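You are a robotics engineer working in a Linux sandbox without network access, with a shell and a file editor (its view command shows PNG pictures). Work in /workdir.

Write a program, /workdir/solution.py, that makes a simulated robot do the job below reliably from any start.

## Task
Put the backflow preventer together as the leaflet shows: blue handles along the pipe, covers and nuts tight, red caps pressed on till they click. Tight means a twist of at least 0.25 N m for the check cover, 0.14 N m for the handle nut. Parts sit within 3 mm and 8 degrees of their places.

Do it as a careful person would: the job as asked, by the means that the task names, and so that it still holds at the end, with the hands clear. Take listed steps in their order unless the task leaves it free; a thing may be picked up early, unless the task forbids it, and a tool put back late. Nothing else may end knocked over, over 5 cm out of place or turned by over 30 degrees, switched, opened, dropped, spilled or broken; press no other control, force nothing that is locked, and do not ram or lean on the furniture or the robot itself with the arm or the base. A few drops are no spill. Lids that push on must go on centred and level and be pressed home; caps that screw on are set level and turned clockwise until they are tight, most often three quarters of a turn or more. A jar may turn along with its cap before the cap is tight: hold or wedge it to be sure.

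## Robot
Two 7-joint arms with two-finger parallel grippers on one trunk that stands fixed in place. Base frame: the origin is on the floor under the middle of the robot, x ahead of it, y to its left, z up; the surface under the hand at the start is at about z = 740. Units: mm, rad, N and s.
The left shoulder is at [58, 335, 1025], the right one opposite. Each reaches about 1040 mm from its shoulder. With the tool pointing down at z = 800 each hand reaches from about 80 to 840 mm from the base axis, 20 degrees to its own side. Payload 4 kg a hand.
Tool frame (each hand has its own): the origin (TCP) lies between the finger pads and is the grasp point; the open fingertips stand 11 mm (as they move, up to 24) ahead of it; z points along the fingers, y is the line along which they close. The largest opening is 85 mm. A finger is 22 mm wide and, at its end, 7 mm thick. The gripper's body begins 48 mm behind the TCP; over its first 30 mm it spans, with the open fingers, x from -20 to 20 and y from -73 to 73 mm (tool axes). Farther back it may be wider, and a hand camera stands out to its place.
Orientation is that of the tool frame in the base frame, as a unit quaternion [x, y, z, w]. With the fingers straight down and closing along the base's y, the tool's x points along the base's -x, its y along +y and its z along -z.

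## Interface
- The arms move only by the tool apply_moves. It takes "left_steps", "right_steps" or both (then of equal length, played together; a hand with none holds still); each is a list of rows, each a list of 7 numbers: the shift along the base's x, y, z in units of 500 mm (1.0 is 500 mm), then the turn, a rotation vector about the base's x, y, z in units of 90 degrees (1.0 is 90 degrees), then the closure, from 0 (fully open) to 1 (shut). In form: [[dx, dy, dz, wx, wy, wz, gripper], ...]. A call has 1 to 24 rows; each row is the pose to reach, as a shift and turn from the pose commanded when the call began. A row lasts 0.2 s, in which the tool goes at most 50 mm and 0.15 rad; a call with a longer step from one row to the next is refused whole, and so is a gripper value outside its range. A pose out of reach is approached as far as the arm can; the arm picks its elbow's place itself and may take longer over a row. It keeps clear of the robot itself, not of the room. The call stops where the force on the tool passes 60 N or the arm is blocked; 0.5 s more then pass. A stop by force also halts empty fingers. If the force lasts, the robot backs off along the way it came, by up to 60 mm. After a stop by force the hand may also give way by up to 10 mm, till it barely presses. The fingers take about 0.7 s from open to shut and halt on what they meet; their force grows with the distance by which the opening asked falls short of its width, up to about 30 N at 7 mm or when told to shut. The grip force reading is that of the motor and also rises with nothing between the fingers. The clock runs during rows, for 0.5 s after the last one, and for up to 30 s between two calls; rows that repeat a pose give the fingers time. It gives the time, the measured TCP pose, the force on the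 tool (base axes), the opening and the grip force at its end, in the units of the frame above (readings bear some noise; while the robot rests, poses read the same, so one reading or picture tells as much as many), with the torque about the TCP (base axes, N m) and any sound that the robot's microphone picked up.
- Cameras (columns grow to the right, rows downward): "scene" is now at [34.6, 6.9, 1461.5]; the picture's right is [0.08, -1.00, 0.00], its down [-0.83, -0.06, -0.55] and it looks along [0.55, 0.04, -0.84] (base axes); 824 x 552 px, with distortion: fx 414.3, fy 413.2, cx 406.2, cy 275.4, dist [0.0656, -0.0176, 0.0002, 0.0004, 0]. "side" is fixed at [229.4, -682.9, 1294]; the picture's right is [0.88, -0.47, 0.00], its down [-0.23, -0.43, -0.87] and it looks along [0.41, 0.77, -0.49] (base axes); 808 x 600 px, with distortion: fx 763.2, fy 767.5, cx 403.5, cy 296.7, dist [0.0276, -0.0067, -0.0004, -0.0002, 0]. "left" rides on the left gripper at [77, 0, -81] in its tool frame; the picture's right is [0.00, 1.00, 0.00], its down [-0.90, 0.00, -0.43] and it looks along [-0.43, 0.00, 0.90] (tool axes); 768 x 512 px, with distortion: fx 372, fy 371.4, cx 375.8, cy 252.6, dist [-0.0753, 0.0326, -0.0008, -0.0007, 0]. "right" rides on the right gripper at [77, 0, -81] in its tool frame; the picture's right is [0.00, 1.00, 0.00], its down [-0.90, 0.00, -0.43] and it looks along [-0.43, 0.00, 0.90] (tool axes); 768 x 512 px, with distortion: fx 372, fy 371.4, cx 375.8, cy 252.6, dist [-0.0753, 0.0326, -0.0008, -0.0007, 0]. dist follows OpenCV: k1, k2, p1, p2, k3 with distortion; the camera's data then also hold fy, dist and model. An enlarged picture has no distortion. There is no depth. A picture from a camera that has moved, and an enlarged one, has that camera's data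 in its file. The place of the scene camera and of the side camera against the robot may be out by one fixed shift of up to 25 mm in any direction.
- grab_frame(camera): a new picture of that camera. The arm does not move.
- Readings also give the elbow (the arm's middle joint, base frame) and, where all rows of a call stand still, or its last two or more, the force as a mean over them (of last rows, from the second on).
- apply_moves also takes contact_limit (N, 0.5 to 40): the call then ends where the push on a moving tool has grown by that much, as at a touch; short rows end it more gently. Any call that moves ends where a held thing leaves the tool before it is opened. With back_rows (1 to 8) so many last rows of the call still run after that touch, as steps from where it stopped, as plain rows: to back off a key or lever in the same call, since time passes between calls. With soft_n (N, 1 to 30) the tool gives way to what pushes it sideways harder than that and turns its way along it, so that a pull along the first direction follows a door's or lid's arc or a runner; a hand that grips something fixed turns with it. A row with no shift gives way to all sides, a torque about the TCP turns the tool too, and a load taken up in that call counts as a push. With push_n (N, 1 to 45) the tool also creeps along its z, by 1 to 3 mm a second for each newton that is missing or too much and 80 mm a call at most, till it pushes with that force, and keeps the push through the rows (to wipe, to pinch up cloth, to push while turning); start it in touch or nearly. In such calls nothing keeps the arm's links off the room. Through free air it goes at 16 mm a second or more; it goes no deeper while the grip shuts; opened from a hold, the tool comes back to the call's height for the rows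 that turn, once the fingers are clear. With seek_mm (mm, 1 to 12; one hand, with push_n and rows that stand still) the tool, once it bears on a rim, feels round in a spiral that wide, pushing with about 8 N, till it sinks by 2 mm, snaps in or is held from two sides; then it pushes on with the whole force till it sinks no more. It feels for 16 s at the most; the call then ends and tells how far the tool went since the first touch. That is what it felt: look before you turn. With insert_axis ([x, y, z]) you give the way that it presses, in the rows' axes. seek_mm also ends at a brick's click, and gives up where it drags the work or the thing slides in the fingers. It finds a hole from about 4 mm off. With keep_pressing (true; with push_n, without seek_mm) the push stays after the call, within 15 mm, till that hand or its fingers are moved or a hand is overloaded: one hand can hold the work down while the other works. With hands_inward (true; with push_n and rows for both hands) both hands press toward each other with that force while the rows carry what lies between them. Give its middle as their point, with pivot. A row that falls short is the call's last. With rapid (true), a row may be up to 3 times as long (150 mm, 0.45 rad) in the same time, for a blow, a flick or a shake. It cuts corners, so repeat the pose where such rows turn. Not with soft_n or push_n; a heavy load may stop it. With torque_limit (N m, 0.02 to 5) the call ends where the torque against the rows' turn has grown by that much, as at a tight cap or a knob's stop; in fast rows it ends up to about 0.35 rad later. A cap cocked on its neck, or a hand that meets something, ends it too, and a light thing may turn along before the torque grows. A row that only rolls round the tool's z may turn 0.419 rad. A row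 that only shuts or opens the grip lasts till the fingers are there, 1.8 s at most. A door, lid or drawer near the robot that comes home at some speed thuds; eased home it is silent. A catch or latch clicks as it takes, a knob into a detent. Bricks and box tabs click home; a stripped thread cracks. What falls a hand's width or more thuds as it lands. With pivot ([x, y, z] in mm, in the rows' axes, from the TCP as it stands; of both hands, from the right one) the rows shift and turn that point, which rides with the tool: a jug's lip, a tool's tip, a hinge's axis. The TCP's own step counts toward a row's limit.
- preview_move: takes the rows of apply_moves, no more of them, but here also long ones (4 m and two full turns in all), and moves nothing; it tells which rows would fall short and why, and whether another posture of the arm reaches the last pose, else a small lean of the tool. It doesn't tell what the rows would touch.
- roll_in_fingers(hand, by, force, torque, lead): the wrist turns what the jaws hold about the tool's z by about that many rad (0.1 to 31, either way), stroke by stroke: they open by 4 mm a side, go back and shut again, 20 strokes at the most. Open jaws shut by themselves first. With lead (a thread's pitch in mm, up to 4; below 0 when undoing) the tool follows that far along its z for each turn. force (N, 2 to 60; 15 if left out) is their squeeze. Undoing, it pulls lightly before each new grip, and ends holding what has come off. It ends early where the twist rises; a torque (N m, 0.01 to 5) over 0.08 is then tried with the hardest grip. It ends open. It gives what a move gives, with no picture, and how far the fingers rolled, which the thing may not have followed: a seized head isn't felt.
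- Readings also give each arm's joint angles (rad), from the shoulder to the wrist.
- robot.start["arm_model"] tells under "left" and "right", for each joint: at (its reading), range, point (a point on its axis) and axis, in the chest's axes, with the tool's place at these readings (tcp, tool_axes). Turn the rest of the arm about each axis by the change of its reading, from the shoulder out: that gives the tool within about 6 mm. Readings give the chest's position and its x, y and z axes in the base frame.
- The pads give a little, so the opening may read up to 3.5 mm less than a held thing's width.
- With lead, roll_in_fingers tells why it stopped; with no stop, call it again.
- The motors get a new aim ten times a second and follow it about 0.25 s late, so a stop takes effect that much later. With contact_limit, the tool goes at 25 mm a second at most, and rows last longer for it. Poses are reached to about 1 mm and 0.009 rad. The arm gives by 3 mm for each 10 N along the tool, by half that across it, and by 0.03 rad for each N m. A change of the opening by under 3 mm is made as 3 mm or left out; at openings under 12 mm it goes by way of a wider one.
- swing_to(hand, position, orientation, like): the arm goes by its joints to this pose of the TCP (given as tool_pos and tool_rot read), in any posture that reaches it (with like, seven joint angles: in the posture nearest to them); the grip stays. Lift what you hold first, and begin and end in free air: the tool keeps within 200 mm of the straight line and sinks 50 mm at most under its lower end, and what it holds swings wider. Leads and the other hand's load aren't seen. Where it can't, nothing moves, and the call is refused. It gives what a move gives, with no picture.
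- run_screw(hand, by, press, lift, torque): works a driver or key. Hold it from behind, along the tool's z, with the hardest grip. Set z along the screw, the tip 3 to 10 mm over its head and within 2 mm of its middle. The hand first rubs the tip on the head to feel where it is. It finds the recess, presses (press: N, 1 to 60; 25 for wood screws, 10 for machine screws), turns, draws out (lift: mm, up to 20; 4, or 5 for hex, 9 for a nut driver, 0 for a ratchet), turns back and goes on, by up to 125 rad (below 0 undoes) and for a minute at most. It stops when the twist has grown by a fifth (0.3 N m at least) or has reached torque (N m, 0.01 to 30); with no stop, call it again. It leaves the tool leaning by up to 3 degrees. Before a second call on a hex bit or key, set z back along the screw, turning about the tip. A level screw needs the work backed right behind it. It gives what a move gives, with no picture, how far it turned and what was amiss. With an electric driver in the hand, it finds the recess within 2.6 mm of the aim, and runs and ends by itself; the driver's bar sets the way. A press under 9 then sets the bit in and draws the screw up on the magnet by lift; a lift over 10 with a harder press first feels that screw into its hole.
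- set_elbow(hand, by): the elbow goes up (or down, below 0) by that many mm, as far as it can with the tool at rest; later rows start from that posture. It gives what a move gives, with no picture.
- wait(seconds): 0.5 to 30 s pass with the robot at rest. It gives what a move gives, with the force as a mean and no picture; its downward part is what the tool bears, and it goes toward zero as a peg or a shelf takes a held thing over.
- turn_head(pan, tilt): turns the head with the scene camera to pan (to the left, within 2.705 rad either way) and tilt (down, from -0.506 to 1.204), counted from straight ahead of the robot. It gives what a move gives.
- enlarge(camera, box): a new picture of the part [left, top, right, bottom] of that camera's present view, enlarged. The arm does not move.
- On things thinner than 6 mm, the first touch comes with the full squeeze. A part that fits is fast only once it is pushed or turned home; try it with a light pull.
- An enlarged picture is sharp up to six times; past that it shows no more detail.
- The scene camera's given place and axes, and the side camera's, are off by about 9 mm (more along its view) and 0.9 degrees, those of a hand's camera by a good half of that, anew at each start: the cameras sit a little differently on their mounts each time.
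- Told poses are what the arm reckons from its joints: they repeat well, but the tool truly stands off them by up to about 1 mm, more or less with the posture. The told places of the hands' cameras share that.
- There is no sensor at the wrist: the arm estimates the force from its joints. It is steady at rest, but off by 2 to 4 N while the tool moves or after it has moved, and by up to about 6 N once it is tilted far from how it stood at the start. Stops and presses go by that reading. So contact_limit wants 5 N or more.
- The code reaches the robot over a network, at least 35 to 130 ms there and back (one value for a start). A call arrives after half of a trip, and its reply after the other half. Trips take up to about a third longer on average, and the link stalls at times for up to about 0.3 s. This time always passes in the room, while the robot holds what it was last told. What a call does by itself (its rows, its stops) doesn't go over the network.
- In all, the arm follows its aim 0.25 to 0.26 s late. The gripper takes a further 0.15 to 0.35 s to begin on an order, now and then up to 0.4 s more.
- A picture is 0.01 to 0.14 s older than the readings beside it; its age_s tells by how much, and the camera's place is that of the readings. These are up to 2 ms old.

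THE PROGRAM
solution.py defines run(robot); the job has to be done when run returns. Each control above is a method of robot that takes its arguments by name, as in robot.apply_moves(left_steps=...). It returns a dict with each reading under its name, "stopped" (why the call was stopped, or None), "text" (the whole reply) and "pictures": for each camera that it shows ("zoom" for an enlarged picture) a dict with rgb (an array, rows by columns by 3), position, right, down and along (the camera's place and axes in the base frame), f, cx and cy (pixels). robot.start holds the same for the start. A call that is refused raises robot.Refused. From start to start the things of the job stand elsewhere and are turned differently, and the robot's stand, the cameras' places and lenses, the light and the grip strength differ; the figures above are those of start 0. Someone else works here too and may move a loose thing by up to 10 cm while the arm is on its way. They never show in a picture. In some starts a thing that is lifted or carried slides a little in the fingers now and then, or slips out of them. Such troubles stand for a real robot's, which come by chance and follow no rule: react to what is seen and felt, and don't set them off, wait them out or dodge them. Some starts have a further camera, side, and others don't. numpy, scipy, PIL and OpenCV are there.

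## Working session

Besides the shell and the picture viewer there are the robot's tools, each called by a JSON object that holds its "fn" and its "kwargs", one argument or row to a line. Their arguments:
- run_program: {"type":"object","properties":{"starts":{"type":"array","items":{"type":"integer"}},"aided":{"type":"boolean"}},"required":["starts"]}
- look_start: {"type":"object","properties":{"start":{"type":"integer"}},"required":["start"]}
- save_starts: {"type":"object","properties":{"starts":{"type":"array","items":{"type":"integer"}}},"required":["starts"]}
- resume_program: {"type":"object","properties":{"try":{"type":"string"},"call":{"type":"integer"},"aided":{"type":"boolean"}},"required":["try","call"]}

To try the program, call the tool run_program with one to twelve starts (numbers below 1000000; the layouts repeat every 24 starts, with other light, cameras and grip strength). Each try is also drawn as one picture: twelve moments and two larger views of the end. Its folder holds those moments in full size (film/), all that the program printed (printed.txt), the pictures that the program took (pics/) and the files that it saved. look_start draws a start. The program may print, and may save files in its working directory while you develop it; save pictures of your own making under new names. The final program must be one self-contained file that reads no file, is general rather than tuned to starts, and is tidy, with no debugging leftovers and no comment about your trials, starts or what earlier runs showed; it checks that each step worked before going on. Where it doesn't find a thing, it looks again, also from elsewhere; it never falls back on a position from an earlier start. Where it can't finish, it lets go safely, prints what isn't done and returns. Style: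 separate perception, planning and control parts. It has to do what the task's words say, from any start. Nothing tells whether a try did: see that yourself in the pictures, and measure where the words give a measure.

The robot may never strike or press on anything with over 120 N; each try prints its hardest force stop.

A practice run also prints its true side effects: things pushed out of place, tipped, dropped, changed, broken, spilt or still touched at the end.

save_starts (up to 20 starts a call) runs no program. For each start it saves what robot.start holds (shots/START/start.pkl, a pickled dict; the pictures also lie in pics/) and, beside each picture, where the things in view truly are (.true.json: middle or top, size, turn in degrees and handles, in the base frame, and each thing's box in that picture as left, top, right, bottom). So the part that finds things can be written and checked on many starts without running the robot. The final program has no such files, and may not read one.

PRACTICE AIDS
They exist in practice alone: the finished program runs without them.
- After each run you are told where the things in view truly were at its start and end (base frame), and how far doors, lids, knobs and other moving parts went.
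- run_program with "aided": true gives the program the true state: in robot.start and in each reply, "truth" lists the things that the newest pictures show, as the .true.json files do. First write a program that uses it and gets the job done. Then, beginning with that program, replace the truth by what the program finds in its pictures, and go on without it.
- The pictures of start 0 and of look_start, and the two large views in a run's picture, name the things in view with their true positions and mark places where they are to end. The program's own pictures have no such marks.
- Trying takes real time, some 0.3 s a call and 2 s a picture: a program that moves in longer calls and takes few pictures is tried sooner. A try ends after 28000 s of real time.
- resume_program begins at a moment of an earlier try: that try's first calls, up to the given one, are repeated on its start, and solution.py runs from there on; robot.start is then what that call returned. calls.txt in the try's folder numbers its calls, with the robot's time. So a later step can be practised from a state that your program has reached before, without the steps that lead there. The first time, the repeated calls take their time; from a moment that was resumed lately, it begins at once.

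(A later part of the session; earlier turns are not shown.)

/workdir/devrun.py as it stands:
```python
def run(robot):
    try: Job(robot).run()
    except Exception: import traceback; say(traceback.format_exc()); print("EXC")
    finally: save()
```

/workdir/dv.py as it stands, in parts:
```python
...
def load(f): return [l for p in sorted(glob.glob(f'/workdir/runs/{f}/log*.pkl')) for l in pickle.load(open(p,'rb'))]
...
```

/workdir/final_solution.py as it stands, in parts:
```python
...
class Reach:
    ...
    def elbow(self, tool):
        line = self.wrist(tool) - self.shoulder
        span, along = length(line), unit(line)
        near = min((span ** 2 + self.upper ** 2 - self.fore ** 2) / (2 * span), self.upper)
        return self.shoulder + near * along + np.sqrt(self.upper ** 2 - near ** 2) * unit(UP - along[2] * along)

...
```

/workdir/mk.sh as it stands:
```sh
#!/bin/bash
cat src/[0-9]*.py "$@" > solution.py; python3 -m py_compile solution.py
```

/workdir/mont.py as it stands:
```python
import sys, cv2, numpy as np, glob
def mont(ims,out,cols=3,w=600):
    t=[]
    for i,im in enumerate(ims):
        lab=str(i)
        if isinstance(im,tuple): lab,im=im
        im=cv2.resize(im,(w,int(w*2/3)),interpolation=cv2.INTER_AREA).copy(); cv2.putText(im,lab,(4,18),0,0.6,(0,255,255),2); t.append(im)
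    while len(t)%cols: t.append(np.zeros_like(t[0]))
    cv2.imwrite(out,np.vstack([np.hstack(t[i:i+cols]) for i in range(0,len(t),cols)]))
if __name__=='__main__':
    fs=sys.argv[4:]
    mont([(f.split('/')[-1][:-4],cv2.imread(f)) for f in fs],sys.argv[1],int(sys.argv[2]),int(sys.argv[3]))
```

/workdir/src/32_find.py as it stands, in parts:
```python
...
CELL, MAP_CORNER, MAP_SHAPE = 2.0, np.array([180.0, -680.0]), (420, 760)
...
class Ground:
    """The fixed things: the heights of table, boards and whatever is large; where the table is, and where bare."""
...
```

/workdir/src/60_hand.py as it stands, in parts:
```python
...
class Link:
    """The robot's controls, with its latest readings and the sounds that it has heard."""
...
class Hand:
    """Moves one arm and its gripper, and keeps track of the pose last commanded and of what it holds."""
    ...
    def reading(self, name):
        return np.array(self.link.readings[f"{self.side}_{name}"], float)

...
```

```bash
cd /workdir && ./mk.sh devrun.py && python3 - <<'E'
from dv import *
s=pickle.load(open('shots/0/start.pkl','rb'))
class R:
    start=s
    class Refused(Exception): pass
h=Hand(Link(R()),'left'); print(h.elbow_room, h.reach.elbow(h.pose), h.reading('elbow'))
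top=np.zeros(MAP_SHAPE,bool); top[10:100,20:700]=True; print(Ground(None,top,None).sides)
E
```

```text
164.2 [ 180.67  309.23 1426.41] [ 209.1  390.8 1413.9]
[718. 640.]
```

{"fn": "run_program", "kwargs": {
  "starts": [232,230,223,237,229,242,221,236],
  "aided": false
}}

```text
start 232: the program ran to its end; ended at 1966 s after 788 calls; force stops 0; side effects: none; picture: runs/045_start232/film.png
truly, at the start (base frame, mm): backflow preventer middle [670.0, -11.0, 785.0], turned 155.0 degrees; check seat middle [409.0, 224.0, 755.0], turned -106.0 degrees; check poppet middle [603.0, 140.0, 750.0], turned -18.0 degrees; check spring middle [587.0, 455.0, 747.0], turned 7.0 degrees; cover gasket middle [665.0, 230.0, 761.0], turned -90.0 degrees; tee handle middle [730.0, 235.0, 754.0], turned 108.0 degrees; check seat middle [603.0, -221.0, 765.0], turned -32.0 degrees; check poppet middle [595.0, -320.0, 776.0], turned -90.0 degrees; check spring middle [536.0, -407.0, 756.0], turned 176.0 degrees; cover gasket middle [665.0, -250.0, 761.0], turned -90.0 degrees; tee handle middle [791.0, -417.0, 755.0], turned 0.0 degrees; check cover middle [665.0, 305.0, 768.0], turned -90.0 degrees; handle nut middle [730.0, 380.0, 760.0], turned -90.0 degrees; test cock cap middle [720.0, 442.0, 748.0], turned 32.0 degrees; check cover middle [665.0, -325.0, 769.0], turned -90.0 degrees; handle nut middle [730.0, -400.0, 761.0], turned -90.0 degrees
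truly, at the end (base frame, mm): backflow preventer middle [569.0, -46.0, 785.0], turned 154.0 degrees; check seat middle [531.0, -27.0, 817.0], turned -131.0 degrees; check poppet middle [532.0, -27.0, 825.0], turned 46.0 degrees; check spring middle [532.0, -29.0, 830.0], turned 148.0 degrees; cover gasket middle [530.0, -27.0, 825.0], turned -128.0 degrees; tee handle middle [453.0, 9.0, 813.0], turned 160.0 degrees; check seat middle [606.0, -64.0, 817.0], turned -29.0 degrees; check poppet middle [607.0, -64.0, 825.0], turned -71.0 degrees; check spring middle [608.0, -62.0, 830.0], turned -159.0 degrees; cover gasket middle [606.0, -64.0, 825.0], turned -83.0 degrees; tee handle middle [684.0, -101.0, 813.0], turned -19.0 degrees; check cover middle [531.0, -28.0, 834.0], turned -137.0 degrees; handle nut middle [453.0, 10.0, 822.0], turned -140.0 degrees; test cock cap middle [508.0, 27.0, 804.0], turned -95.0 degrees; check cover middle [607.0, -64.0, 834.0], turned -79.0 degrees; handle nut middle [684.0, -101.0, 822.0], turned -81.0 degrees
Setback at the caps: the cap has moved
Setback at the caps: the cap is not where it was seen
Setback at the nuts: the nut is not where it was seen
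The backflow preventer is put together.

start 230: the program ran to its end; ended at 2178 s after 800 calls; force stops 0; side effects: none; picture: runs/045_start230/film.png
truly, at the start (base frame, mm): backflow preventer middle [552.0, 17.0, 785.0], turned -9.0 degrees; check seat middle [542.0, 315.0, 764.0], turned -169.0 degrees; check poppet middle [440.0, 366.0, 750.0], turned 85.0 degrees; check spring middle [514.0, 226.0, 747.0], turned 12.0 degrees; cover gasket middle [609.0, 290.0, 761.0], turned -87.0 degrees; tee handle middle [600.0, 440.0, 754.0], turned -86.0 degrees; check seat middle [524.0, -151.0, 762.0], turned 80.0 degrees; check poppet middle [537.0, -300.0, 772.0], turned -173.0 degrees; check spring middle [406.0, -233.0, 756.0], turned 166.0 degrees; cover gasket middle [615.0, -200.0, 761.0], turned -90.0 degrees; tee handle middle [692.0, -185.0, 755.0], turned -50.0 degrees; check cover middle [605.0, 365.0, 768.0], turned -86.0 degrees; handle nut middle [665.0, 444.0, 760.0], turned -86.0 degrees; test cock cap middle [709.0, 226.0, 748.0], turned -75.0 degrees; check cover middle [608.0, -296.0, 769.0], turned 75.0 degrees; handle nut middle [680.0, -350.0, 761.0], turned -90.0 degrees
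truly, at the end (base frame, mm): backflow preventer middle [529.0, -7.0, 785.0], turned -8.0 degrees; check seat middle [570.0, -13.0, 817.0], turned 155.0 degrees; check poppet middle [571.0, -12.0, 825.0], turned 18.0 degrees; check spring middle [570.0, -12.0, 830.0], turned -67.0 degrees; cover gasket middle [570.0, -13.0, 825.0], turned -120.0 degrees; tee handle middle [402.0, 12.0, 813.0], turned 174.0 degrees; check seat middle [487.0, 0.0, 817.0], turned -168.0 degrees; check poppet middle [487.0, 0.0, 825.0], turned -148.0 degrees; check spring middle [486.0, 0.0, 830.0], turned -173.0 degrees; cover gasket middle [487.0, -1.0, 825.0], turned -71.0 degrees; tee handle middle [655.0, -25.0, 813.0], turned -7.0 degrees; check cover middle [570.0, -13.0, 834.0], turned -134.0 degrees; handle nut middle [655.0, -25.0, 822.0], turned -138.0 degrees; test cock cap middle [608.0, -59.0, 804.0], turned -32.0 degrees; check cover middle [487.0, -1.0, 834.0], turned 121.0 degrees; handle nut middle [402.0, 12.0, 822.0], turned -51.0 degrees
Setback at the poppets: the fingers did not close on the poppet as planned
Setback at the poppets: the fingers did not close on the poppet as planned
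Setback at the poppets: the fingers did not close on the poppet as planned
Setback at the poppets: the fingers did not close on the poppet as planned
Setback at the poppets: the poppet is not where it was seen
Setback at the poppets: the fingers did not close on the poppet as planned
Setback at the nuts: no nut was found
The backflow preventer is put together.

start 223: the program ran to its end; ended at 1887 s after 754 calls; force stops 0; side effects: none; picture: runs/045_start223/film.png
truly, at the start (base frame, mm): backflow preventer middle [628.0, -46.0, 785.0], turned 172.0 degrees; check seat middle [474.0, 261.0, 755.0], turned -180.0 degrees; check poppet middle [448.0, 148.0, 763.0], turned 144.0 degrees; check spring middle [504.0, 199.0, 765.0], turned 148.0 degrees; cover gasket middle [615.0, 180.0, 761.0], turned -90.0 degrees; tee handle middle [646.0, 387.0, 750.0], turned -1.0 degrees; check seat middle [545.0, -300.0, 765.0], turned -90.0 degrees; check poppet middle [545.0, -370.0, 776.0], turned -90.0 degrees; check spring middle [556.0, -424.0, 766.0], turned 46.0 degrees; cover gasket middle [615.0, -300.0, 761.0], turned -90.0 degrees; tee handle middle [751.0, -320.0, 755.0], turned -92.0 degrees; check cover middle [615.0, 286.0, 768.0], turned -17.0 degrees; handle nut middle [680.0, 330.0, 760.0], turned -90.0 degrees; test cock cap middle [711.0, 349.0, 757.0], turned -122.0 degrees; check cover middle [615.0, -375.0, 769.0], turned -90.0 degrees; handle nut middle [680.0, -450.0, 761.0], turned -90.0 degrees
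truly, at the end (base frame, mm): backflow preventer middle [564.0, -89.0, 785.0], turned 171.0 degrees; check seat middle [523.0, -83.0, 817.0], turned 154.0 degrees; check poppet middle [523.0, -82.0, 825.0], turned 135.0 degrees; check spring middle [524.0, -82.0, 830.0], turned 123.0 degrees; cover gasket middle [523.0, -82.0, 825.0], turned -92.0 degrees; tee handle middle [438.0, -69.0, 813.0], turned 177.0 degrees; check seat middle [606.0, -95.0, 817.0], turned -69.0 degrees; check poppet middle [606.0, -96.0, 825.0], turned -70.0 degrees; check spring middle [606.0, -96.0, 830.0], turned 68.0 degrees; cover gasket middle [605.0, -95.0, 825.0], turned -71.0 degrees; tee handle middle [691.0, -109.0, 813.0], turned 177.0 degrees; check cover middle [523.0, -82.0, 834.0], turned -78.0 degrees; handle nut middle [438.0, -69.0, 822.0], turned -139.0 degrees; test cock cap middle [570.0, -49.0, 804.0], turned -170.0 degrees; check cover middle [606.0, -96.0, 834.0], turned -78.0 degrees; handle nut middle [691.0, -109.0, 822.0], turned -79.0 degrees
Setback at the caps: the cap does not go in
The backflow preventer is put together.

start 237: the program ran to its end; ended at 1982 s after 809 calls; force stops 0; side effects: none; picture: runs/045_start237/film.png
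truly, at the start (base frame, mm): backflow preventer middle [570.0, -78.0, 785.0], turned 154.0 degrees; check seat middle [441.0, 140.0, 755.0], turned -106.0 degrees; check poppet middle [543.0, 157.0, 772.0], turned 148.0 degrees; check spring middle [492.0, 374.0, 756.0], turned 173.0 degrees; cover gasket middle [615.0, 180.0, 761.0], turned -90.0 degrees; tee handle middle [615.0, 330.0, 754.0], turned -90.0 degrees; check seat middle [543.0, -279.0, 765.0], turned 166.0 degrees; check poppet middle [560.0, -345.0, 773.0], turned -115.0 degrees; check spring middle [580.0, -459.0, 766.0], turned 141.0 degrees; cover gasket middle [615.0, -300.0, 761.0], turned -90.0 degrees; tee handle middle [615.0, -450.0, 755.0], turned -90.0 degrees; check cover middle [615.0, 255.0, 768.0], turned -90.0 degrees; handle nut middle [680.0, 330.0, 760.0], turned -90.0 degrees; test cock cap middle [695.0, 211.0, 757.0], turned 89.0 degrees; check cover middle [615.0, -375.0, 769.0], turned -90.0 degrees; handle nut middle [680.0, -450.0, 761.0], turned -90.0 degrees
truly, at the end (base frame, mm): backflow preventer middle [570.0, -78.0, 785.0], turned 154.0 degrees; check seat middle [533.0, -59.0, 817.0], turned -116.0 degrees; check poppet middle [533.0, -58.0, 825.0], turned 136.0 degrees; check spring middle [532.0, -58.0, 830.0], turned 127.0 degrees; cover gasket middle [533.0, -59.0, 825.0], turned 27.0 degrees; tee handle middle [456.0, -21.0, 813.0], turned -21.0 degrees; check seat middle [608.0, -97.0, 817.0], turned -178.0 degrees; check poppet middle [609.0, -96.0, 825.0], turned -107.0 degrees; check spring middle [610.0, -97.0, 830.0], turned 169.0 degrees; cover gasket middle [608.0, -96.0, 825.0], turned -137.0 degrees; tee handle middle [685.0, -135.0,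 813.0], turned -23.0 degrees; check cover middle [533.0, -59.0, 834.0], turned -137.0 degrees; handle nut middle [456.0, -21.0, 822.0], turned 104.0 degrees; test cock cap middle [588.0, -42.0, 804.0], turned 60.0 degrees; check cover middle [608.0, -97.0, 834.0], turned -77.0 degrees; handle nut middle [685.0, -135.0, 822.0], turned -81.0 degrees
Setback at the gaskets: the gasket has swung round in the fingers
While clearing the left hand: stopped in row 5 (left hand): the held thing left the tool; the commanded pose is now the measured one
Setback at the covers: the spring is no longer seen at its place
Setback at the handles: the handle is not in the hand
Setback at the nuts: stopped in row 7 (left hand): the held thing left the tool; the commanded pose is now the measured one
The backflow preventer is put together.

start 229: the program ran to its end; ended at 1890 s after 790 calls; force stops 0; side effects: none; picture: runs/045_start229/film.png
truly, at the start (base frame, mm): backflow preventer middle [584.0, -58.0, 785.0], turned 144.0 degrees; check seat middle [342.0, 327.0, 755.0], turned 137.0 degrees; check poppet middle [550.0, 169.0, 772.0], turned 155.0 degrees; check spring middle [479.0, 249.0, 756.0], turned 22.0 degrees; cover gasket middle [624.0, 191.0, 761.0], turned -88.0 degrees; tee handle middle [767.0, 126.0, 745.0], turned -16.0 degrees; check seat middle [540.0, -250.0, 764.0], turned 2.0 degrees; check poppet middle [534.0, -330.0, 772.0], turned -3.0 degrees; check spring middle [504.0, -388.0, 765.0], turned -46.0 degrees; cover gasket middle [614.0, -289.0, 761.0], turned -91.0 degrees; tee handle middle [758.0, -299.0, 754.0], turned -60.0 degrees; check cover middle [595.0, 302.0, 768.0], turned -118.0 degrees; handle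 nut middle [683.0, 343.0, 760.0], turned -88.0 degrees; test cock cap middle [610.0, 375.0, 757.0], turned -151.0 degrees; check cover middle [613.0, -365.0, 768.0], turned -90.0 degrees; handle nut middle [677.0, -440.0, 760.0], turned -90.0 degrees
truly, at the end (base frame, mm): backflow preventer middle [584.0, -58.0, 785.0], turned 144.0 degrees; check seat middle [550.0, -33.0, 817.0], turned 103.0 degrees; check poppet middle [550.0, -33.0, 825.0], turned 135.0 degrees; check spring middle [550.0, -32.0, 830.0], turned 0.0 degrees; cover gasket middle [550.0, -33.0, 825.0], turned -141.0 degrees; tee handle middle [481.0, 18.0, 813.0], turned -34.0 degrees; check seat middle [617.0, -82.0, 817.0], turned 13.0 degrees; check poppet middle [618.0, -82.0, 825.0], turned 23.0 degrees; check spring middle [619.0, -82.0, 830.0], turned -15.0 degrees; cover gasket middle [617.0, -83.0, 825.0], turned 9.0 degrees; tee handle middle [687.0, -133.0, 813.0], turned 147.0 degrees; check cover middle [550.0, -33.0, 834.0], turned -126.0 degrees; handle nut middle [481.0, 18.0, 822.0], turned -134.0 degrees; test cock cap middle [538.0, 26.0, 804.0], turned 174.0 degrees; check cover middle [618.0, -82.0, 834.0], turned -76.0 degrees; handle nut middle [687.0, -133.0, 822.0], turned -74.0 degrees
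Setback at the handles: stopped in row 5 (right hand): the held thing left the tool; the commanded pose is now the measured one
Setback at the nuts: stopped in row 8 (right hand): the held thing left the tool; the commanded pose is now the measured one
The backflow preventer is put together.

start 242: the program ran to its end; ended at 1736 s after 644 calls; force stops 0; side effects: none; picture: runs/045_start242/film.png
truly, at the start (base frame, mm): backflow preventer middle [643.0, 199.0, 785.0], turned 151.0 degrees; check seat middle [483.0, 434.0, 760.0], turned 169.0 degrees; check poppet middle [435.0, 570.0, 750.0], turned 77.0 degrees; check spring middle [575.0, 643.0, 756.0], turned -81.0 degrees; cover gasket middle [613.0, 421.0, 761.0], turned -91.0 degrees; tee handle middle [616.0, 571.0, 754.0], turned -91.0 degrees; check seat middle [534.0, 7.0, 760.0], turned -47.0 degrees; check poppet middle [546.0, -68.0, 772.0], turned 68.0 degrees; check spring middle [430.0, -8.0, 756.0], turned -77.0 degrees; cover gasket middle [615.0, -50.0, 761.0], turned -90.0 degrees; tee handle middle [735.0, -117.0, 755.0], turned -139.0 degrees; check cover middle [614.0, 496.0, 768.0], turned -91.0 degrees; handle nut middle [681.0, 570.0, 760.0], turned -91.0 degrees; test cock cap middle [670.0, 529.0, 757.0], turned 36.0 degrees; check cover middle [648.0, -130.0, 769.0], turned 12.0 degrees; handle nut middle [680.0, -200.0, 761.0], turned -90.0 degrees
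truly, at the end (base frame, mm): backflow preventer middle [541.0, 162.0, 785.0], turned 152.0 degrees; check seat middle [504.0, 181.0, 817.0], turned 98.0 degrees; check poppet middle [579.0, 143.0, 825.0], turned -23.0 degrees; check spring middle [505.0, 181.0, 830.0], turned -122.0 degrees; cover gasket middle [579.0, 143.0, 825.0], turned -133.0 degrees; tee handle middle [655.0, 103.0, 813.0], turned 157.0 degrees; check seat middle [579.0, 143.0, 817.0], turned -45.0 degrees; check poppet middle [504.0, 181.0, 825.0], turned 85.0 degrees; check spring middle [581.0, 144.0, 830.0], turned -57.0 degrees; cover gasket middle [504.0, 181.0, 825.0], turned -95.0 degrees; tee handle middle [428.0, 221.0, 813.0], turned 158.0 degrees; check cover middle [579.0, 142.0, 834.0], turned -113.0 degrees; handle nut middle [655.0, 103.0, 822.0], turned -127.0 degrees; test cock cap middle [560.0, 197.0, 804.0], turned -11.0 degrees; check cover middle [504.0, 181.0, 834.0], turned 10.0 degrees; handle nut middle [428.0, 221.0, 822.0], turned -36.0 degrees
The backflow preventer is put together.

start 221: the program ran to its end; ended at 1766 s after 694 calls; force stops 0; side effects: none; picture: runs/045_start221/film.png
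truly, at the start (base frame, mm): backflow preventer middle [693.0, 24.0, 785.0], turned -96.0 degrees; check seat middle [423.0, 238.0, 755.0], turned 136.0 degrees; check poppet middle [453.0, 406.0, 763.0], turned 83.0 degrees; check spring middle [515.0, 423.0, 765.0], turned -179.0 degrees; cover gasket middle [587.0, 313.0, 761.0], turned -90.0 degrees; tee handle middle [666.0, 307.0, 754.0], turned -127.0 degrees; check seat middle [545.0, -200.0, 765.0], turned -90.0 degrees; check poppet middle [545.0, -270.0, 776.0], turned -90.0 degrees; check spring middle [488.0, -383.0, 756.0], turned -83.0 degrees; cover gasket middle [615.0, -200.0, 761.0], turned -90.0 degrees; tee handle middle [715.0, -211.0, 755.0], turned 83.0 degrees; check cover middle [586.0, 388.0, 768.0], turned -90.0 degrees; handle nut middle [651.0, 463.0, 760.0], turned -90.0 degrees; test cock cap middle [682.0, 358.0, 757.0], turned -163.0 degrees; check cover middle [615.0, -275.0, 769.0], turned -90.0 degrees; handle nut middle [680.0, -350.0, 761.0], turned -90.0 degrees
truly, at the end (base frame, mm): backflow preventer middle [650.0, 38.0, 785.0], turned -95.0 degrees; check seat middle [654.0, 79.0, 817.0], turned 132.0 degrees; check poppet middle [655.0, 79.0, 825.0], turned 43.0 degrees; check spring middle [655.0, 79.0, 830.0], turned 157.0 degrees; cover gasket middle [654.0, 79.0, 825.0], turned -154.0 degrees; tee handle middle [661.0, 165.0, 813.0], turned 91.0 degrees; check seat middle [646.0, -4.0, 817.0], turned -77.0 degrees; check poppet middle [647.0, -4.0, 825.0], turned -76.0 degrees; check spring middle [649.0, -4.0, 830.0], turned -59.0 degrees; cover gasket middle [646.0, -4.0, 825.0], turned -50.0 degrees; tee handle middle [639.0, -90.0, 813.0], turned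 91.0 degrees; check cover middle [654.0, 79.0, 834.0], turned -117.0 degrees; handle nut middle [661.0, 165.0, 822.0], turned -120.0 degrees; test cock cap middle [618.0, 127.0, 804.0], turned 112.0 degrees; check cover middle [646.0, -4.0, 834.0], turned -74.0 degrees; handle nut middle [639.0, -90.0, 822.0], turned -75.0 degrees
Setback at the caps: the cap has moved
Setback at the caps: the cap is not where it was seen
The backflow preventer is put together.

start 236: the program ran to its end; ended at 1984 s after 653 calls; force stops 0; side effects: none; picture: runs/045_start236/film.png
truly, at the start (base frame, mm): backflow preventer middle [623.0, 169.0, 785.0], turned 152.0 degrees; check seat middle [528.0, 406.0, 764.0], turned -126.0 degrees; check poppet middle [459.0, 410.0, 763.0], turned 107.0 degrees; check spring middle [468.0, 486.0, 756.0], turned 102.0 degrees; cover gasket middle [624.0, 394.0, 761.0], turned -91.0 degrees; tee handle middle [714.0, 389.0, 754.0], turned 86.0 degrees; check seat middle [530.0, -73.0, 764.0], turned -94.0 degrees; check poppet middle [525.0, -143.0, 776.0], turned -94.0 degrees; check spring middle [510.0, -251.0, 765.0], turned -107.0 degrees; cover gasket middle [600.0, -78.0, 761.0], turned -94.0 degrees; tee handle middle [734.0, -168.0, 754.0], turned -122.0 degrees; check cover middle [601.0, 528.0, 768.0], turned 171.0 degrees; handle nut middle [691.0, 543.0, 760.0], turned -91.0 degrees; test cock cap middle [690.0, 492.0, 757.0], turned 113.0 degrees; check cover middle [595.0, -153.0, 768.0], turned -94.0 degrees; handle nut middle [655.0, -232.0, 760.0], turned -94.0 degrees
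truly, at the end (base frame, mm): backflow preventer middle [575.0, 139.0, 785.0], turned 153.0 degrees; check seat middle [612.0, 119.0, 817.0], turned -168.0 degrees; check poppet middle [613.0, 119.0, 825.0], turned 62.0 degrees; check spring middle [613.0, 118.0, 830.0], turned 63.0 degrees; cover gasket middle [612.0, 120.0, 825.0], turned -101.0 degrees; tee handle middle [689.0, 81.0, 813.0], turned -24.0 degrees; check seat middle [537.0, 157.0, 817.0], turned -77.0 degrees; check poppet middle [537.0, 157.0, 825.0], turned -73.0 degrees; check spring middle [536.0, 157.0, 830.0], turned -59.0 degrees; cover gasket middle [537.0, 158.0, 825.0], turned -164.0 degrees; tee handle middle [461.0, 197.0, 813.0], turned 158.0 degrees; check cover middle [612.0, 120.0, 834.0], turned 118.0 degrees; handle nut middle [689.0, 81.0, 822.0], turned -126.0 degrees; test cock cap middle [670.0, 135.0, 804.0], turned 85.0 degrees; check cover middle [537.0, 158.0, 834.0], turned -47.0 degrees; handle nut middle [461.0, 197.0, 822.0], turned -54.0 degrees
Setback at the nuts: no nut was found
The backflow preventer is put together.
```

```bash
cd /workdir; sed -n 14,163p src/20_parts.py; grep -c "leant on" runs/045_*/say.txt; grep -c "set_e" runs/045_*/say.txt; grep -c "no room" runs/045_*/say.txt; grep -c "swing" runs/045_*/say.txt
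```

```text
    shape = rod(16, -110, 110).at((0, 0, 42), turn(Y * np.pi / 2))
    for x, y in CHAMBERS:
        shape += lathe([(0, 21), (16, 21.5), (19.5, 24), (22, 28), (23, 33), (23, 83.1), (19.55, 83.1),
                        (18.35, 81.9), (18.35, 61.1), (0, 61.1)], 40).at((x, y, 0))
    for x, y in STEMS:
        shape += (rod(9.9, 45, 67.8) + rod(5.55, 67, 77.5, 4, np.pi / 4) + rod(4, 77, 89, 16, chamfer=1)).at((x, y, 0))
        valve = hexagon(33, 100.3, 112.7, np.pi / 6) + hexagon(33, 143.3, 155.7, np.pi / 6) + rod(18.55, 82, 94)
        valve += lathe([(0, 112), (16.2, 112), (18, 118), (19, 124), (19, 132), (18, 138), (16.2, 144), (0, 144)])
        shape += valve.at((0, 0, 42), turn(Y * np.sign(x) * np.pi / 2))
    for x, y in COCKS:
        shape += (hexagon(14.8, 35.3, 56, np.pi / 6) + rod(4.8, 55, 66, 16, chamfer=1)).at((x, y, 0))
        shape += rod(5.9, 5, 38, 12).at((x, 0, 42.1), turn(X * np.pi / 2))
    return shape


def handle_shape():
    def ring(quarter, z):
        half = quarter + [(-x, y) for x, y in quarter[::-1]]
        return [(side * x, side * y, z) for side in (1, -1) for x, y in half]
    rim = [(28.6, 3.7), (28.1, 5.6), (26.6, 7.0), (24.6, 7.6), (9.8, 8.8)]
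    hole = [(4.35, 1), (4.35, 2), (4.35, 3), (4.35, 4.35), (2, 4.35)]
    return skin([ring(hole, 0), ring(rim, 0), ring(rim, 11), ring(hole, 11)])


def nut_shape():
    def ring(z):
        return [6.55 / np.cos(wrap(a, np.pi / 3)) * level(a) + z * UP for a in np.arange(24) * np.pi / 12]
    return skin([circle(4.3, 0, 24), ring(0), ring(6.4), circle(4.3, 6.4, 24)])


def wire_points(turns):
    """Points on the spring's wire, about the spring's middle, so many turns from the wire's middle."""
    heights = np.interp(turns, (-4, -3.08, 3.08, 4), (-16, -15.25, 15.25, 16))
    return np.stack([6.8 * np.cos(2 * np.pi * turns), 6.8 * np.sin(2 * np.pi * turns), heights], -1)


FITTINGS = pipework_shape() + block((-55, -56.9, 9), (55, -42.8, 10.2))
BODY = FITTINGS + block((-159.7, -59.4, 0), (159.7, 59.4, 10))


@dataclass(frozen=True)
class Hold:
    """A way to take a part between the pads, across its axis."""
    width: float
    heights: tuple                  # points of the axis to go for, the best first
    lines: tuple = tuple(range(0, 360, 15))     # headings of the closing line, in degrees
    floor: float = -np.inf          # the pads must stay above this height
    squeeze: float = 8.0            # by how much less than the width the fingers are asked to open
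    pitch: float = np.radians(75)   # the part can be fitted with the tool this far off its axis; never if negative


@dataclass(eq=False)
class Kind:
    """A kind of part. Heights are those of its underside in the body's frame."""
    name: str
    shape: Shape
    places: list
    entry: float                    # where it begins to engage
    rest: float                     # where it comes to by a light push
    home: float                     # where it sits at the end
    snag: float                     # stopped this far above its rest, it has not gone in
    slack: float                    # it may be let go this far above its rest
    holds: list
    spin: float = 0.0               # the turn about its axis after which it looks the same; 0 if round
    two_way: bool = False           # the same either way up
    tight: float = 0.0              # the twist in N m that it must be screwed down with
    lead: float = 0.0               # its thread's pitch

    @cached_property
    def middle(self):
        return self.shape.vertices[:, 2].max() / 2 * UP

    @cached_property
    def radius(self):
        return np.linalg.norm(self.shape.vertices - self.middle, axis=1).max()

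    @cached_property
    def safe_tilt(self):
        """A tilt from which the part, let go on the table, falls back onto its underside."""
        underside = self.shape.vertices[self.shape.vertices[:, 2] < 0.01]
        return 0.6 * np.arctan2(underside[:, :2].max(0).min(), self.middle[2])


FLATS, CORNERS = tuple(range(0, 360, 60)), tuple(range(30, 360, 60))
CAP = Kind("cap", lathe([(0, 11), (5.1, 11), (5.1, 1), (6.1, 0), (8.4, 0), (8.4, 14.8), (7.1, 16), (0, 16)]),
           COCKS, entry=66, rest=56.9, home=55.6, snag=4, slack=3, holds=[Hold(16.8, (11, 8, 14))])
SEAT = Kind("seat", lathe([(8.9, 0), (16.6, 0), (18, 1.4), (18, 30.9), (15.9, 30.9), (14.9, 29.9), (14.9, 4.9),
                           (9.9, 4.9), (8.9, 3.9)], 36),
            CHAMBERS, entry=83.1, rest=61.1, home=61.1, snag=5, slack=9, holds=[Hold(36, (27, 16), pitch=0.7)])
POPPET = Kind("poppet", lathe([(0, 0), (7, 0), (8.4, 1.5), (8.4, 5.3), (13.4, 5.3), (14.4, 6.3), (14.4, 10.1),
                               (4.5, 12), (4.5, 45.4), (3.3, 46.6), (0, 46.6)], 32),
              CHAMBERS, entry=92, rest=61.5, home=61.5, snag=7, slack=7,
              holds=[Hold(9, (39, 31), floor=15, pitch=1.6), Hold(28.8, (8,), pitch=-1)])
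SPRING = Kind("spring", lathe([(6, 0), (7.7, 0), (7.7, 33), (6, 33)]), CHAMBERS, entry=108, rest=72.5, home=72.5,
              snag=8, slack=12, two_way=True, holds=[Hold(15.5, (28, 22), squeeze=3.5)])
GASKET = Kind("gasket", lathe([(18.3, 0), (22.6, 0), (22.6, 3.9), (18.3, 3.9)], 36), CHAMBERS, entry=108, rest=90,
              home=83.1, snag=30, slack=20, two_way=True, holds=[Hold(45.2, (3.1,), squeeze=27, pitch=-1)])
COVER = Kind("cover", lathe([(0, 18), (23.4, 18), (23.4, 0), (27, 0), (27, 17), (20.2, 21.5), (13, 25), (0, 25)], 36)
             + hexagon(31.4, 21, 38.4, np.pi / 6),
             CHAMBERS, entry=104, rest=79.3, home=75, snag=3.3, slack=0, spin=np.pi / 3, tight=0.25, lead=1.5,
             holds=[Hold(31.4, (34,), FLATS, floor=26, pitch=0.09), Hold(54, (9,), pitch=-1)])
HANDLE = Kind("handle", handle_shape(), STEMS, entry=89, rest=67.8, home=67.8, snag=5, slack=2, spin=np.pi,
              two_way=True, holds=[Hold(17.6, (7,), (90, 270), pitch=0.6), Hold(57.2, (5.5,), (0, 180), pitch=-1)])
NUT = Kind("nut", nut_shape(), STEMS, entry=89, rest=86.3, home=78.8, snag=2.2, slack=0, spin=np.pi / 3, two_way=True,
           tight=0.14, lead=1.25, holds=[Hold(13.1, (3.2,), FLATS, floor=1, pitch=0.09),
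                                         Hold(13.1, (3.2,), FLATS, pitch=-1), Hold(15, (3.2,), CORNERS, pitch=-1)])
WALL_PINCH = Hold(8.8, (), squeeze=6.8)
FLAT_RING = 6.3                     # with less opening than this, a pinched ring has swung flat between the pads
LEAFLET = [CAP, SEAT, POPPET, SPRING, GASKET, COVER, HANDLE, NUT]


@dataclass(eq=False)
class Part:
    kind: Kind
    pose: np.ndarray
    match: float = 1.0

    @property
    def middle(self):
        return apply(self.pose, self.kind.middle)

    @property
    def tilt(self):
        return angle_between(self.pose[:3, 2], UP)

    @property
    def foot(self):
        return apply(self.pose, self.kind.shape.vertices)[:, 2].min()

    @property
    def solid(self):
        return self.kind.shape, self.pose

    def flipped(self):
        """The same solid, for a part that is the same either way up."""
        return Part(self.kind, self.pose @ pose(2 * self.kind.middle, turn(np.pi * X)), self.match)


def fingertip(opening):
    """How far the fingertips stand ahead of the TCP."""
    return float(np.interp(opening, (0, 17, 29, 42, 59, 72, 85), (24.1, 24.3, 23.7, 22.1, 19.1, 15.5, 11.0)))


def fingers_shape(opening):
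    """Both fingers with their links in the tool's frame, a little larger than they are."""
    gap, tip = opening / 2, fingertip(opening)
    finger = block((-11.5, gap - 0.4, tip - 38), (11.5, gap + 8, tip + 0.5))
    finger += slab([(gap + 1, tip - 48), (gap + 17, tip - 48), (gap + 14, tip - 1), (gap + 1, tip - 1)], 9)
    finger += slab([(max(gap - 9, 0), -64), (78, -64), (gap + 38, tip - 48), (gap + 1, tip - 41)], 17)
    return finger + finger.at(rot=turn(np.pi * UP))
runs/045_start221/say.txt:0
runs/045_start223/say.txt:0
runs/045_start229/say.txt:0
runs/045_start230/say.txt:0
runs/045_start232/say.txt:0
runs/045_start236/say.txt:0
runs/045_start237/say.txt:0
runs/045_start242/say.txt:0
runs/045_start221/say.txt:0
runs/045_start223/say.txt:3
runs/045_start229/say.txt:0
runs/045_start230/say.txt:3
runs/045_start232/say.txt:2
runs/045_start236/say.txt:0
runs/045_start237/say.txt:1
runs/045_start242/say.txt:2
runs/045_start221/say.txt:0
runs/045_start223/say.txt:0
runs/045_start229/say.txt:0
runs/045_start230/say.txt:0
runs/045_start232/say.txt:0
runs/045_start236/say.txt:0
runs/045_start237/say.txt:0
runs/045_start242/say.txt:0
runs/045_start221/say.txt:0
runs/045_start223/say.txt:0
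runs/045_start229/say.txt:0
runs/045_start230/say.txt:0
runs/045_start232/say.txt:0
runs/045_start236/say.txt:0
runs/045_start237/say.txt:2
runs/045_start242/say.txt:1
```

```bash
cd /workdir && for d in runs/045_*; do echo "$d left elbow max y: $(grep -E ' left_st|hand=left' $d/say.txt | grep -oP ' e\K-?\d+(?=,)' | sort -n | tail -1) right min: $(grep -E ' right_s|hand=right' $d/say.txt | grep -oP ' e\K-?\d+(?=,)' | sort -n | head -1) tight: $(grep -c 'torque asked' $d/say.txt) rolls: $(grep -c ' roll_ ' $d/say.txt) clicks: $(grep -cE 'heard.*(snap|click)' $d/say.txt)"; done; grep -h -B1 "set_e" runs/045_*/say.txt | cut -c1-200 | head -36; grep -h " roll_ " runs/045_*/say.txt | grep stopped | grep -v "torque asked" | cut -c1-300;  grep -h "torque asked" runs/045_*/say.txt | grep -oP "torque=\S+" | sort | uniq -c
```

```text
runs/045_start221 left elbow max y: 462 right min: -498 tight: 4 rolls: 22 clicks: 6
runs/045_start223 left elbow max y: 467 right min: -564 tight: 4 rolls: 21 clicks: 6
runs/045_start229 left elbow max y: 466 right min: -470 tight: 4 rolls: 20 clicks: 6
runs/045_start230 left elbow max y: 583 right min: -458 tight: 4 rolls: 25 clicks: 6
runs/045_start232 left elbow max y: 566 right min: -524 tight: 4 rolls: 21 clicks: 6
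runs/045_start236 left elbow max y: 511 right min: -377 tight: 4 rolls: 26 clicks: 6
runs/045_start237 left elbow max y: 468 right min: -579 tight: 4 rolls: 22 clicks: 6
runs/045_start242 left elbow max y: 532 right min: -347 tight: 4 rolls: 22 clicks: 6
  .165 283.1  right_s=12 [610.4, -242.7, 819.2] F[-1.0, -0.7, 0.6] T-0.18 o16.6/28.4 e-564,1166 q[-1.0, 0.2, 1.1, -0.3]
  .166 285.8 set_e hand=right by=87.33 [610.5, -242.6, 818.7] F[-0.9, -0.2, 0.2] T-0.39 o16.6/28.8 e-422,1248 q[-0.1, -0.6, 1.2, 0.3]
  .167 288.8  right_s=12 [481.6, -248.2, 827.9] F[0.3, -0.9, 1.7] T-0.16 o16.6/28.2 e-550,1246 q[-0.5, -0.4, 1.1, 1.7]
  .168 290.4 set_e hand=right by=32.27 [481.9, -248.1, 827.8] F[0.4, 0.2, 1.3] T-0.03 o16.6/28.2 e-459,1273 q[-0.1, -0.7, 1.3, 2.0]
--
  .181 317.0  right_s=12 [407.4, -212.9, 784.1] F[-0.4, 0.1, -1.6] T0.19 o26.9/0.1 e36,1224 q[1.2, -0.6, 0.8, -1.3]
  .182 319.0 set_e hand=right by=84.9 [407.6, -212.8, 784.2] F[0.2, 0.8, -1.1] T-0.02 o26.9/0.1 e-33,1301 q[0.8, -0.1, 0.6, -1.8]
--
  .405 708.0  left_st=9 [523.9, 122.3, 876.2] F[-1.3, 1.1, 0.0] T0.02 o8.8/29.6 e563,1243 q[-1.2, 0.6, 0.5, 1.1]
  .406 711.1 set_e hand=left by=94.68 [523.8, 122.7, 876.1] F[-0.8, 0.9, 0.3] T-0.03 o8.8/29.7 e468,1331 q[-0.8, -0.4, 0.5, 2.0]
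--
  .410 715.3  left_st=4 [565.9, 9.8, 899.0] F[-1.2, 1.9, -0.2] T-0.1 o8.8/29.8 e582,1015 q[-1.2, -0.6, 0.4, 2.4]
  .411 718.0 set_e hand=left by=167.62 [566.3, 8.9, 899.2] F[-1.4, 2.4, 0.9] T-0.26 o8.8/30.0 e439,1186 q[-0.5, -1.5, 1.1, 2.9]
--
  .489 856.6  left_st=4 [566.0, 16.4, 911.2] F[-0.6, 2.5, 0.9] T-0.18 o15.5/19.1 e529,1192 q[-1.0, -0.6, 0.4, 2.0]
  .490 858.7 set_e hand=left by=80.18 [565.9, 16.1, 911.4] F[-0.7, 1.7, 0.1] T-0.13 o15.5/19.1 e433,1274 q[-0.6, -1.2, 0.8, 2.5]
--
  .421 734.8  left_st=6 [574.2, 388.3, 823.5] F[1.1, 1.8, 2.5] T-0.14 o15.5/20.6 e566,1274 q[-0.7, 0.0, 0.9, -0.8]
  .422 736.5 set_e hand=left by=40.62 [575.0, 387.3, 823.9] F[1.0, 1.0, 1.9] T-0.19 o15.5/21.1 e501,1302 q[-0.3, -0.3, 1.0, -0.6]
--
  .424 740.1  left_st=5 [551.5, 181.2, 869.8] F[0.5, 2.3, 0.8] T-0.28 o15.5/21.0 e566,1253 q[-0.9, -0.2, 0.7, 0.5]
  .425 742.7 set_e hand=left by=77.65 [551.5, 181.7, 869.6] F[0.0, -0.3, 1.3] T-0.14 o15.5/20.9 e413,1322 q[-0.1, -1.0, 1.0, 1.1]
--
  .362 607.0  right_s=19 [586.8, -330.5, 793.0] F[0.4, 0.6, 2.7] T0.06 o14.5/0.0 e-579,1275 q[-0.8, -0.0, 0.2, -0.3]
  .363 610.6 set_e hand=right by=55.49 [586.9, -330.6, 793.5] F[0.0, 1.9, 2.5] T-0.26 o14.5/0.1 e-445,1327 q[-0.1, -1.3, 0.5, 0.8]
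--
  .12 22.6  left_st=10 [720.0, 500.2, 1010.1] F[0.5, -2.0, -1.4] T0.07 o0.0/31.1 e506,1346 q[-0.7, 0.5, 0.9, 0.0]
  .13 24.5 set_e hand=left by=27.18 [720.0, 499.5, 1010.3] F[-0.2, -0.7, -1.1] T0.05 o0.0/30.9 e439,1368 q[-0.2, -0.0, 0.8, 0.3]
--
  .338 612.3  left_st=23 [421.6, -6.4, 852.3] F[0.3, -0.4, -0.8] T-0.18 o40.0/0.0 e287,1257 q[-1.3, 1.3, 1.3, 1.3]
  .339 614.0 set_e hand=left by=90.46 [421.1, -6.9, 853.1] F[2.0, 0.0, -0.8] T-0.07 o40.0/0.0 e246,1340 q[-0.8, 0.9, 0.9, 1.5]
  .737 1602.2 roll_ hand=left by=6.28 force=25 torque=0.25 lead=1.25 [453.4, 9.3, 843.2] F[1.9, -0.1, 1.8] T-0.15 o20.4/0.2 e277,1297 q[-0.9, 0.7, 1.1, 2.5] fingers rolled: 4.887 strokes: 6 stopped: it turns too hard, or the strokes slip, at about 0.14 N m
      4 torque=0.21
     12 torque=0.25
     16 torque=0.45
```

```bash
cd /workdir && grep -n "=====\|SETBACK\|^plan\|inspect poppet\|last look" runs/045_start230/say.txt | grep -A45 "===== poppet" | cut -c1-200 | head -60; grep -n "did not close" -B6 runs/045_start230/say.txt | cut -c1-220 | head -24
```

```text
247:===== poppet left (42, 0) [441. 365. 751.] 444.2 real 520
252:inspect poppet [440.2  366.55 750.67] moved [-0.37  1.65 -0.58] foot 740.0 tilt 104.4 match 0.61 out 0.74
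255:inspect poppet [440.1  366.24 750.66] moved [-0.47  1.34 -0.59] foot 740.0 tilt 104.5 match 0.61 out 0.77
256:plan (90, 39, 2) w 9 cost 58.7 lean 21 -> (42, 0) cost 55.6 drop 3.3 lean 90
258:last look match 0.83 all 0.62 [-0.24 -0.01 -0.1 ]
262:SETBACK poppet Setback the fingers did not close on the poppet as planned
265:===== poppet left (42, 0) [440. 366. 751.] 478.9 real 548
270:inspect poppet [441.06 370.53 750.56] moved [ 0.96  4.3  -0.1 ] foot 740.0 tilt 104.8 match 0.58 out 0.65
272:inspect poppet [440.76 370.55 750.55] moved [ 0.66  4.32 -0.11] foot 740.0 tilt 104.8 match 0.58 out 0.73
273:plan (90, 39, 2) w 9 cost 65.3 lean 21 -> (42, 0) cost 55.6 drop 3.3 lean 90
275:last look match 0.85 all 0.62 [-0.25  0.12 -0.07]
279:SETBACK poppet Setback the fingers did not close on the poppet as planned
282:===== poppet left (42, 0) [441. 371. 751.] 506.0 real 569
286:inspect poppet [442.78 369.59 750.53] moved [ 2.02 -0.96 -0.02] foot 740.0 tilt 104.9 match 0.56 out 0.72
289:inspect poppet [442.51 369.34 750.57] moved [ 1.75 -1.21  0.03] foot 740.0 tilt 104.7 match 0.58 out 0.77
290:plan (90, 39, 2) w 9 cost 81.6 lean 21 -> (42, 0) cost 55.6 drop 3.3 lean 90
292:last look match 0.81 all 0.60 [-0.28 -0.04 -0.1 ]
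296:SETBACK poppet Setback the fingers did not close on the poppet as planned
299:===== poppet left (42, 0) [443. 369. 751.] 533.5 real 594
304:inspect poppet [437.04 384.58 750.57] moved [-5.46 15.24  0.  ] foot 740.0 tilt 104.7 match 0.57 out 0.70
306:inspect poppet [436.73 384.69 750.61] moved [-5.78 15.35  0.04] foot 740.0 tilt 104.6 match 0.58 out 0.77
307:plan (90, 39, 2) w 9 cost 28.3 lean 15 -> (42, 0) cost 55.6 drop 3.3 lean 90
311:last look match 0.82 all 0.61 [-0.45 -0.25 -0.07]
315:SETBACK poppet Setback the fingers did not close on the poppet as planned
318:===== poppet left (42, 0) [437. 385. 751.] 569.5 real 623
323:inspect poppet [437.37 388.85 750.58] moved [ 0.64  4.15 -0.03] foot 740.0 tilt 104.7 match 0.60 out 0.69
326:inspect poppet [437.23 388.54 750.54] moved [ 0.5   3.84 -0.07] foot 740.0 tilt 104.8 match 0.60 out 0.77
327:SETBACK poppet Missing the poppet is not where it was seen
348:===== poppet left (42, 0) [436. 386. 749.] 626.4 real 699
353:inspect poppet [437.33 388.62 750.53] moved [1.68 2.4  1.47] foot 740.0 tilt 104.7 match 0.56 out 0.71
356:inspect poppet [437.2  388.39 750.52] moved [1.55 2.18 1.45] foot 740.0 tilt 104.8 match 0.57 out 0.79
357:plan (90, 39, 2) w 9 cost 27.9 lean 15 -> (42, 0) cost 55.6 drop 3.3 lean 90
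359:last look match 0.83 all 0.60 [-0.42 -0.43 -0.1 ]
363:SETBACK poppet Setback the fingers did not close on the poppet as planned
366:===== poppet left (42, 0) [437. 388. 751.] 674.1 real 743
371:inspect poppet [437.98 393.42 750.58] moved [0.78 5.03 0.06] foot 740.0 tilt 104.7 match 0.60 out 0.69
375:inspect poppet [437.76 393.1  750.54] moved [0.55 4.7  0.02] foot 740.0 tilt 104.8 match 0.61 out 0.77
376:plan (90, 39, 2) w 9 cost 47.9 lean 15 -> (42, 0) cost 55.6 drop 3.3 lean 90
378:last look match 0.82 all 0.63 [-0.23 -0.17 -0.08]
404:===== poppet right (-42, 0) [ 537. -299.  772.] 731.1 real 815
411:inspect poppet [ 537.   -299.71  772.31] moved [-0.07 -0.32  0.  ] foot 749.0 tilt 0.1 match 0.78 out 0.83
412:plan (0, 39, 7) w 9 cost 0.1 lean 0 -> (-42, 0) cost 0.0 drop 0.0 lean 0
414:last look match 0.80 all 0.79 [0.23 0.13 0.  ]
434:===== spring right (-42, 0) [ 405. -234.  758.] 776.2 real 869
438:plan (0, 28, 7) w 15.5 cost 0.0 lean 0 -> (-42, 0) cost 0.0 drop 0.0 lean 0
441:last look match 0.93 all 0.86 [ 0.03 -0.01  0.29]
460:===== spring left (42, 0) [517. 226. 753.] 815.9 real 918
468:plan (70, 28, 2) w 15.5 cost 8.0 lean 19 -> (42, 0) cost 34.0 drop 3.3 lean 70
470:last look match 0.84 all 0.75 [ 0.2   0.36 -0.1 ]
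492:===== gasket left (42, 0) [610. 288. 759.] 872.9 real 982
497:plan (3.141592653589793,) w 8.8 cost -11.8 lean 36 -> (42, 0) cost 8.8 drop 0.6 lean 36
499:last look match 0.54 all 0.60 [-0.04  0.04 -0.26]
525:===== gasket right (-42, 0) [ 615. -199.  759.] 919.1 real 1049
531:plan (3.141592653589793,) w 8.8 cost -11.7 lean 36 -> (-42, 0) cost 8.3 drop 0.0 lean 36
535:last look match 0.67 all 0.62 [ 0.17 -0.18 -0.24]
576:===== cover right (-42, 0) [ 608. -295.  769.] 989.9 real 1150
580:plan (0, 34, 7) w 31.4 cost 0.2 lean 0 -> (-42, 0) cost 0.0 drop 0.0 lean 0
582:last look match 0.65 all 0.71 [ 0.01 -0.    0.02]
620:===== cover left (42, 0) [604. 364. 766.] 1145.6 real 1502
626:plan (0, 34, 7) w 31.4 cost 0.0 lean 0 -> (42, 0) cost 0.0 drop 0.0 lean 0
256-plan (90, 39, 2) w 9 cost 58.7 lean 21 -> (42, 0) cost 55.6 drop 3.3 lean 90
257-  .280 470.0  left_st=12 [414.7, 351.6, 790.4] F[0.1, 1.7, -1.1] T-0.06 o18.8/0.1 e471,1316 q[-1.0, 1.5, 1.0, 1.3]
258-last look match 0.83 all 0.62 [-0.24 -0.01 -0.1 ]
259-  .282 471.3  left_st=3 [414.8, 351.6, 790.5] F[-0.1, 1.6, -1.0] T-0.08 o18.8/0.1 e470,1317 q[-1.0, 1.5, 1.0, 1.3]
260-  .283 474.0  contact=6.0 left_st=10 [419.6, 358.1, 768.8] F[-0.8, 1.0, -0.8] T0.13 o18.8/0.1 e475,1297 q[-0.9, 1.6, 1.0, 1.3] stopped in row 10 (left hand): TOUCH
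261-  .284 475.4  left_st=2 [419.6, 357.5, 771.7] F[-2.3, 0.2, 4.6] T0.01 o0.0/19.7 e473,1300 q[-0.9, 1.6, 1.0, 1.3]
262:SETBACK poppet Setback the fingers did not close on the poppet as planned
--
273-plan (90, 39, 2) w 9 cost 65.3 lean 21 -> (42, 0) cost 55.6 drop 3.3 lean 90
274-  .295 497.2  left_st=9 [412.5, 378.5, 790.2] F[-0.8, 1.1, 0.0] T0.08 o18.8/0.1 e503,1371 q[-0.5, -0.8, 0.1, -2.1]
275-last look match 0.85 all 0.62 [-0.25  0.12 -0.07]
276-  .297 498.5  left_st=3 [412.4, 379.5, 789.4] F[-0.9, 1.2, 0.6] T-0.02 o18.8/0.0 e507,1368 q[-0.5, -0.7, 0.1, -2.1]
277-  .298 501.1  contact=6.0 left_st=10 [418.9, 373.7, 768.7] F[-0.4, 0.1, 1.5] T0.01 o18.8/0.0 e531,1345 q[-0.5, -0.8, -0.0, -2.1] stopped in row 10 (left hand): TOUCH
278-  .299 502.4  left_st=2 [418.4, 374.0, 771.3] F[-3.4, 0.6, 5.6] T0.07 o0.0/19.9 e530,1347 q[-0.6, -0.8, -0.0, -2.1]
279:SETBACK poppet Setback the fingers did not close on the poppet as planned
--
290-plan (90, 39, 2) w 9 cost 81.6 lean 21 -> (42, 0) cost 55.6 drop 3.3 lean 90
291-  .310 524.2  left_st=11 [418.6, 352.0, 789.9] F[0.1, 1.0, 0.4] T0.06 o18.8/0.0 e455,1321 q[-0.9, 1.5, 1.0, 1.3]
292-last look match 0.81 all 0.60 [-0.28 -0.04 -0.1 ]
293-  .312 525.5  left_st=3 [418.6, 352.2, 790.1] F[-0.4, -0.1, 0.2] T-0.02 o18.8/0.1 e457,1322 q[-0.9, 1.5, 1.0, 1.3]
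294-  .313 528.2  contact=6.0 left_st=10 [422.6, 358.6, 768.6] F[-0.6, 1.3, -1.2] T-0.09 o18.8/0.1 e461,1305 q[-0.9, 1.6, 1.0, 1.2] stopped in row 10 (left hand): TOUCH
295-  .314 530.0  left_st=2 [422.3, 357.9, 771.7] F[-2.2, -0.9, 5.7] T-0.09 o0.0/20.0 e459,1307 q[-0.9, 1.6, 1.0, 1.2]
296:SETBACK poppet Setback the fingers did not close on the poppet as planned
--
```

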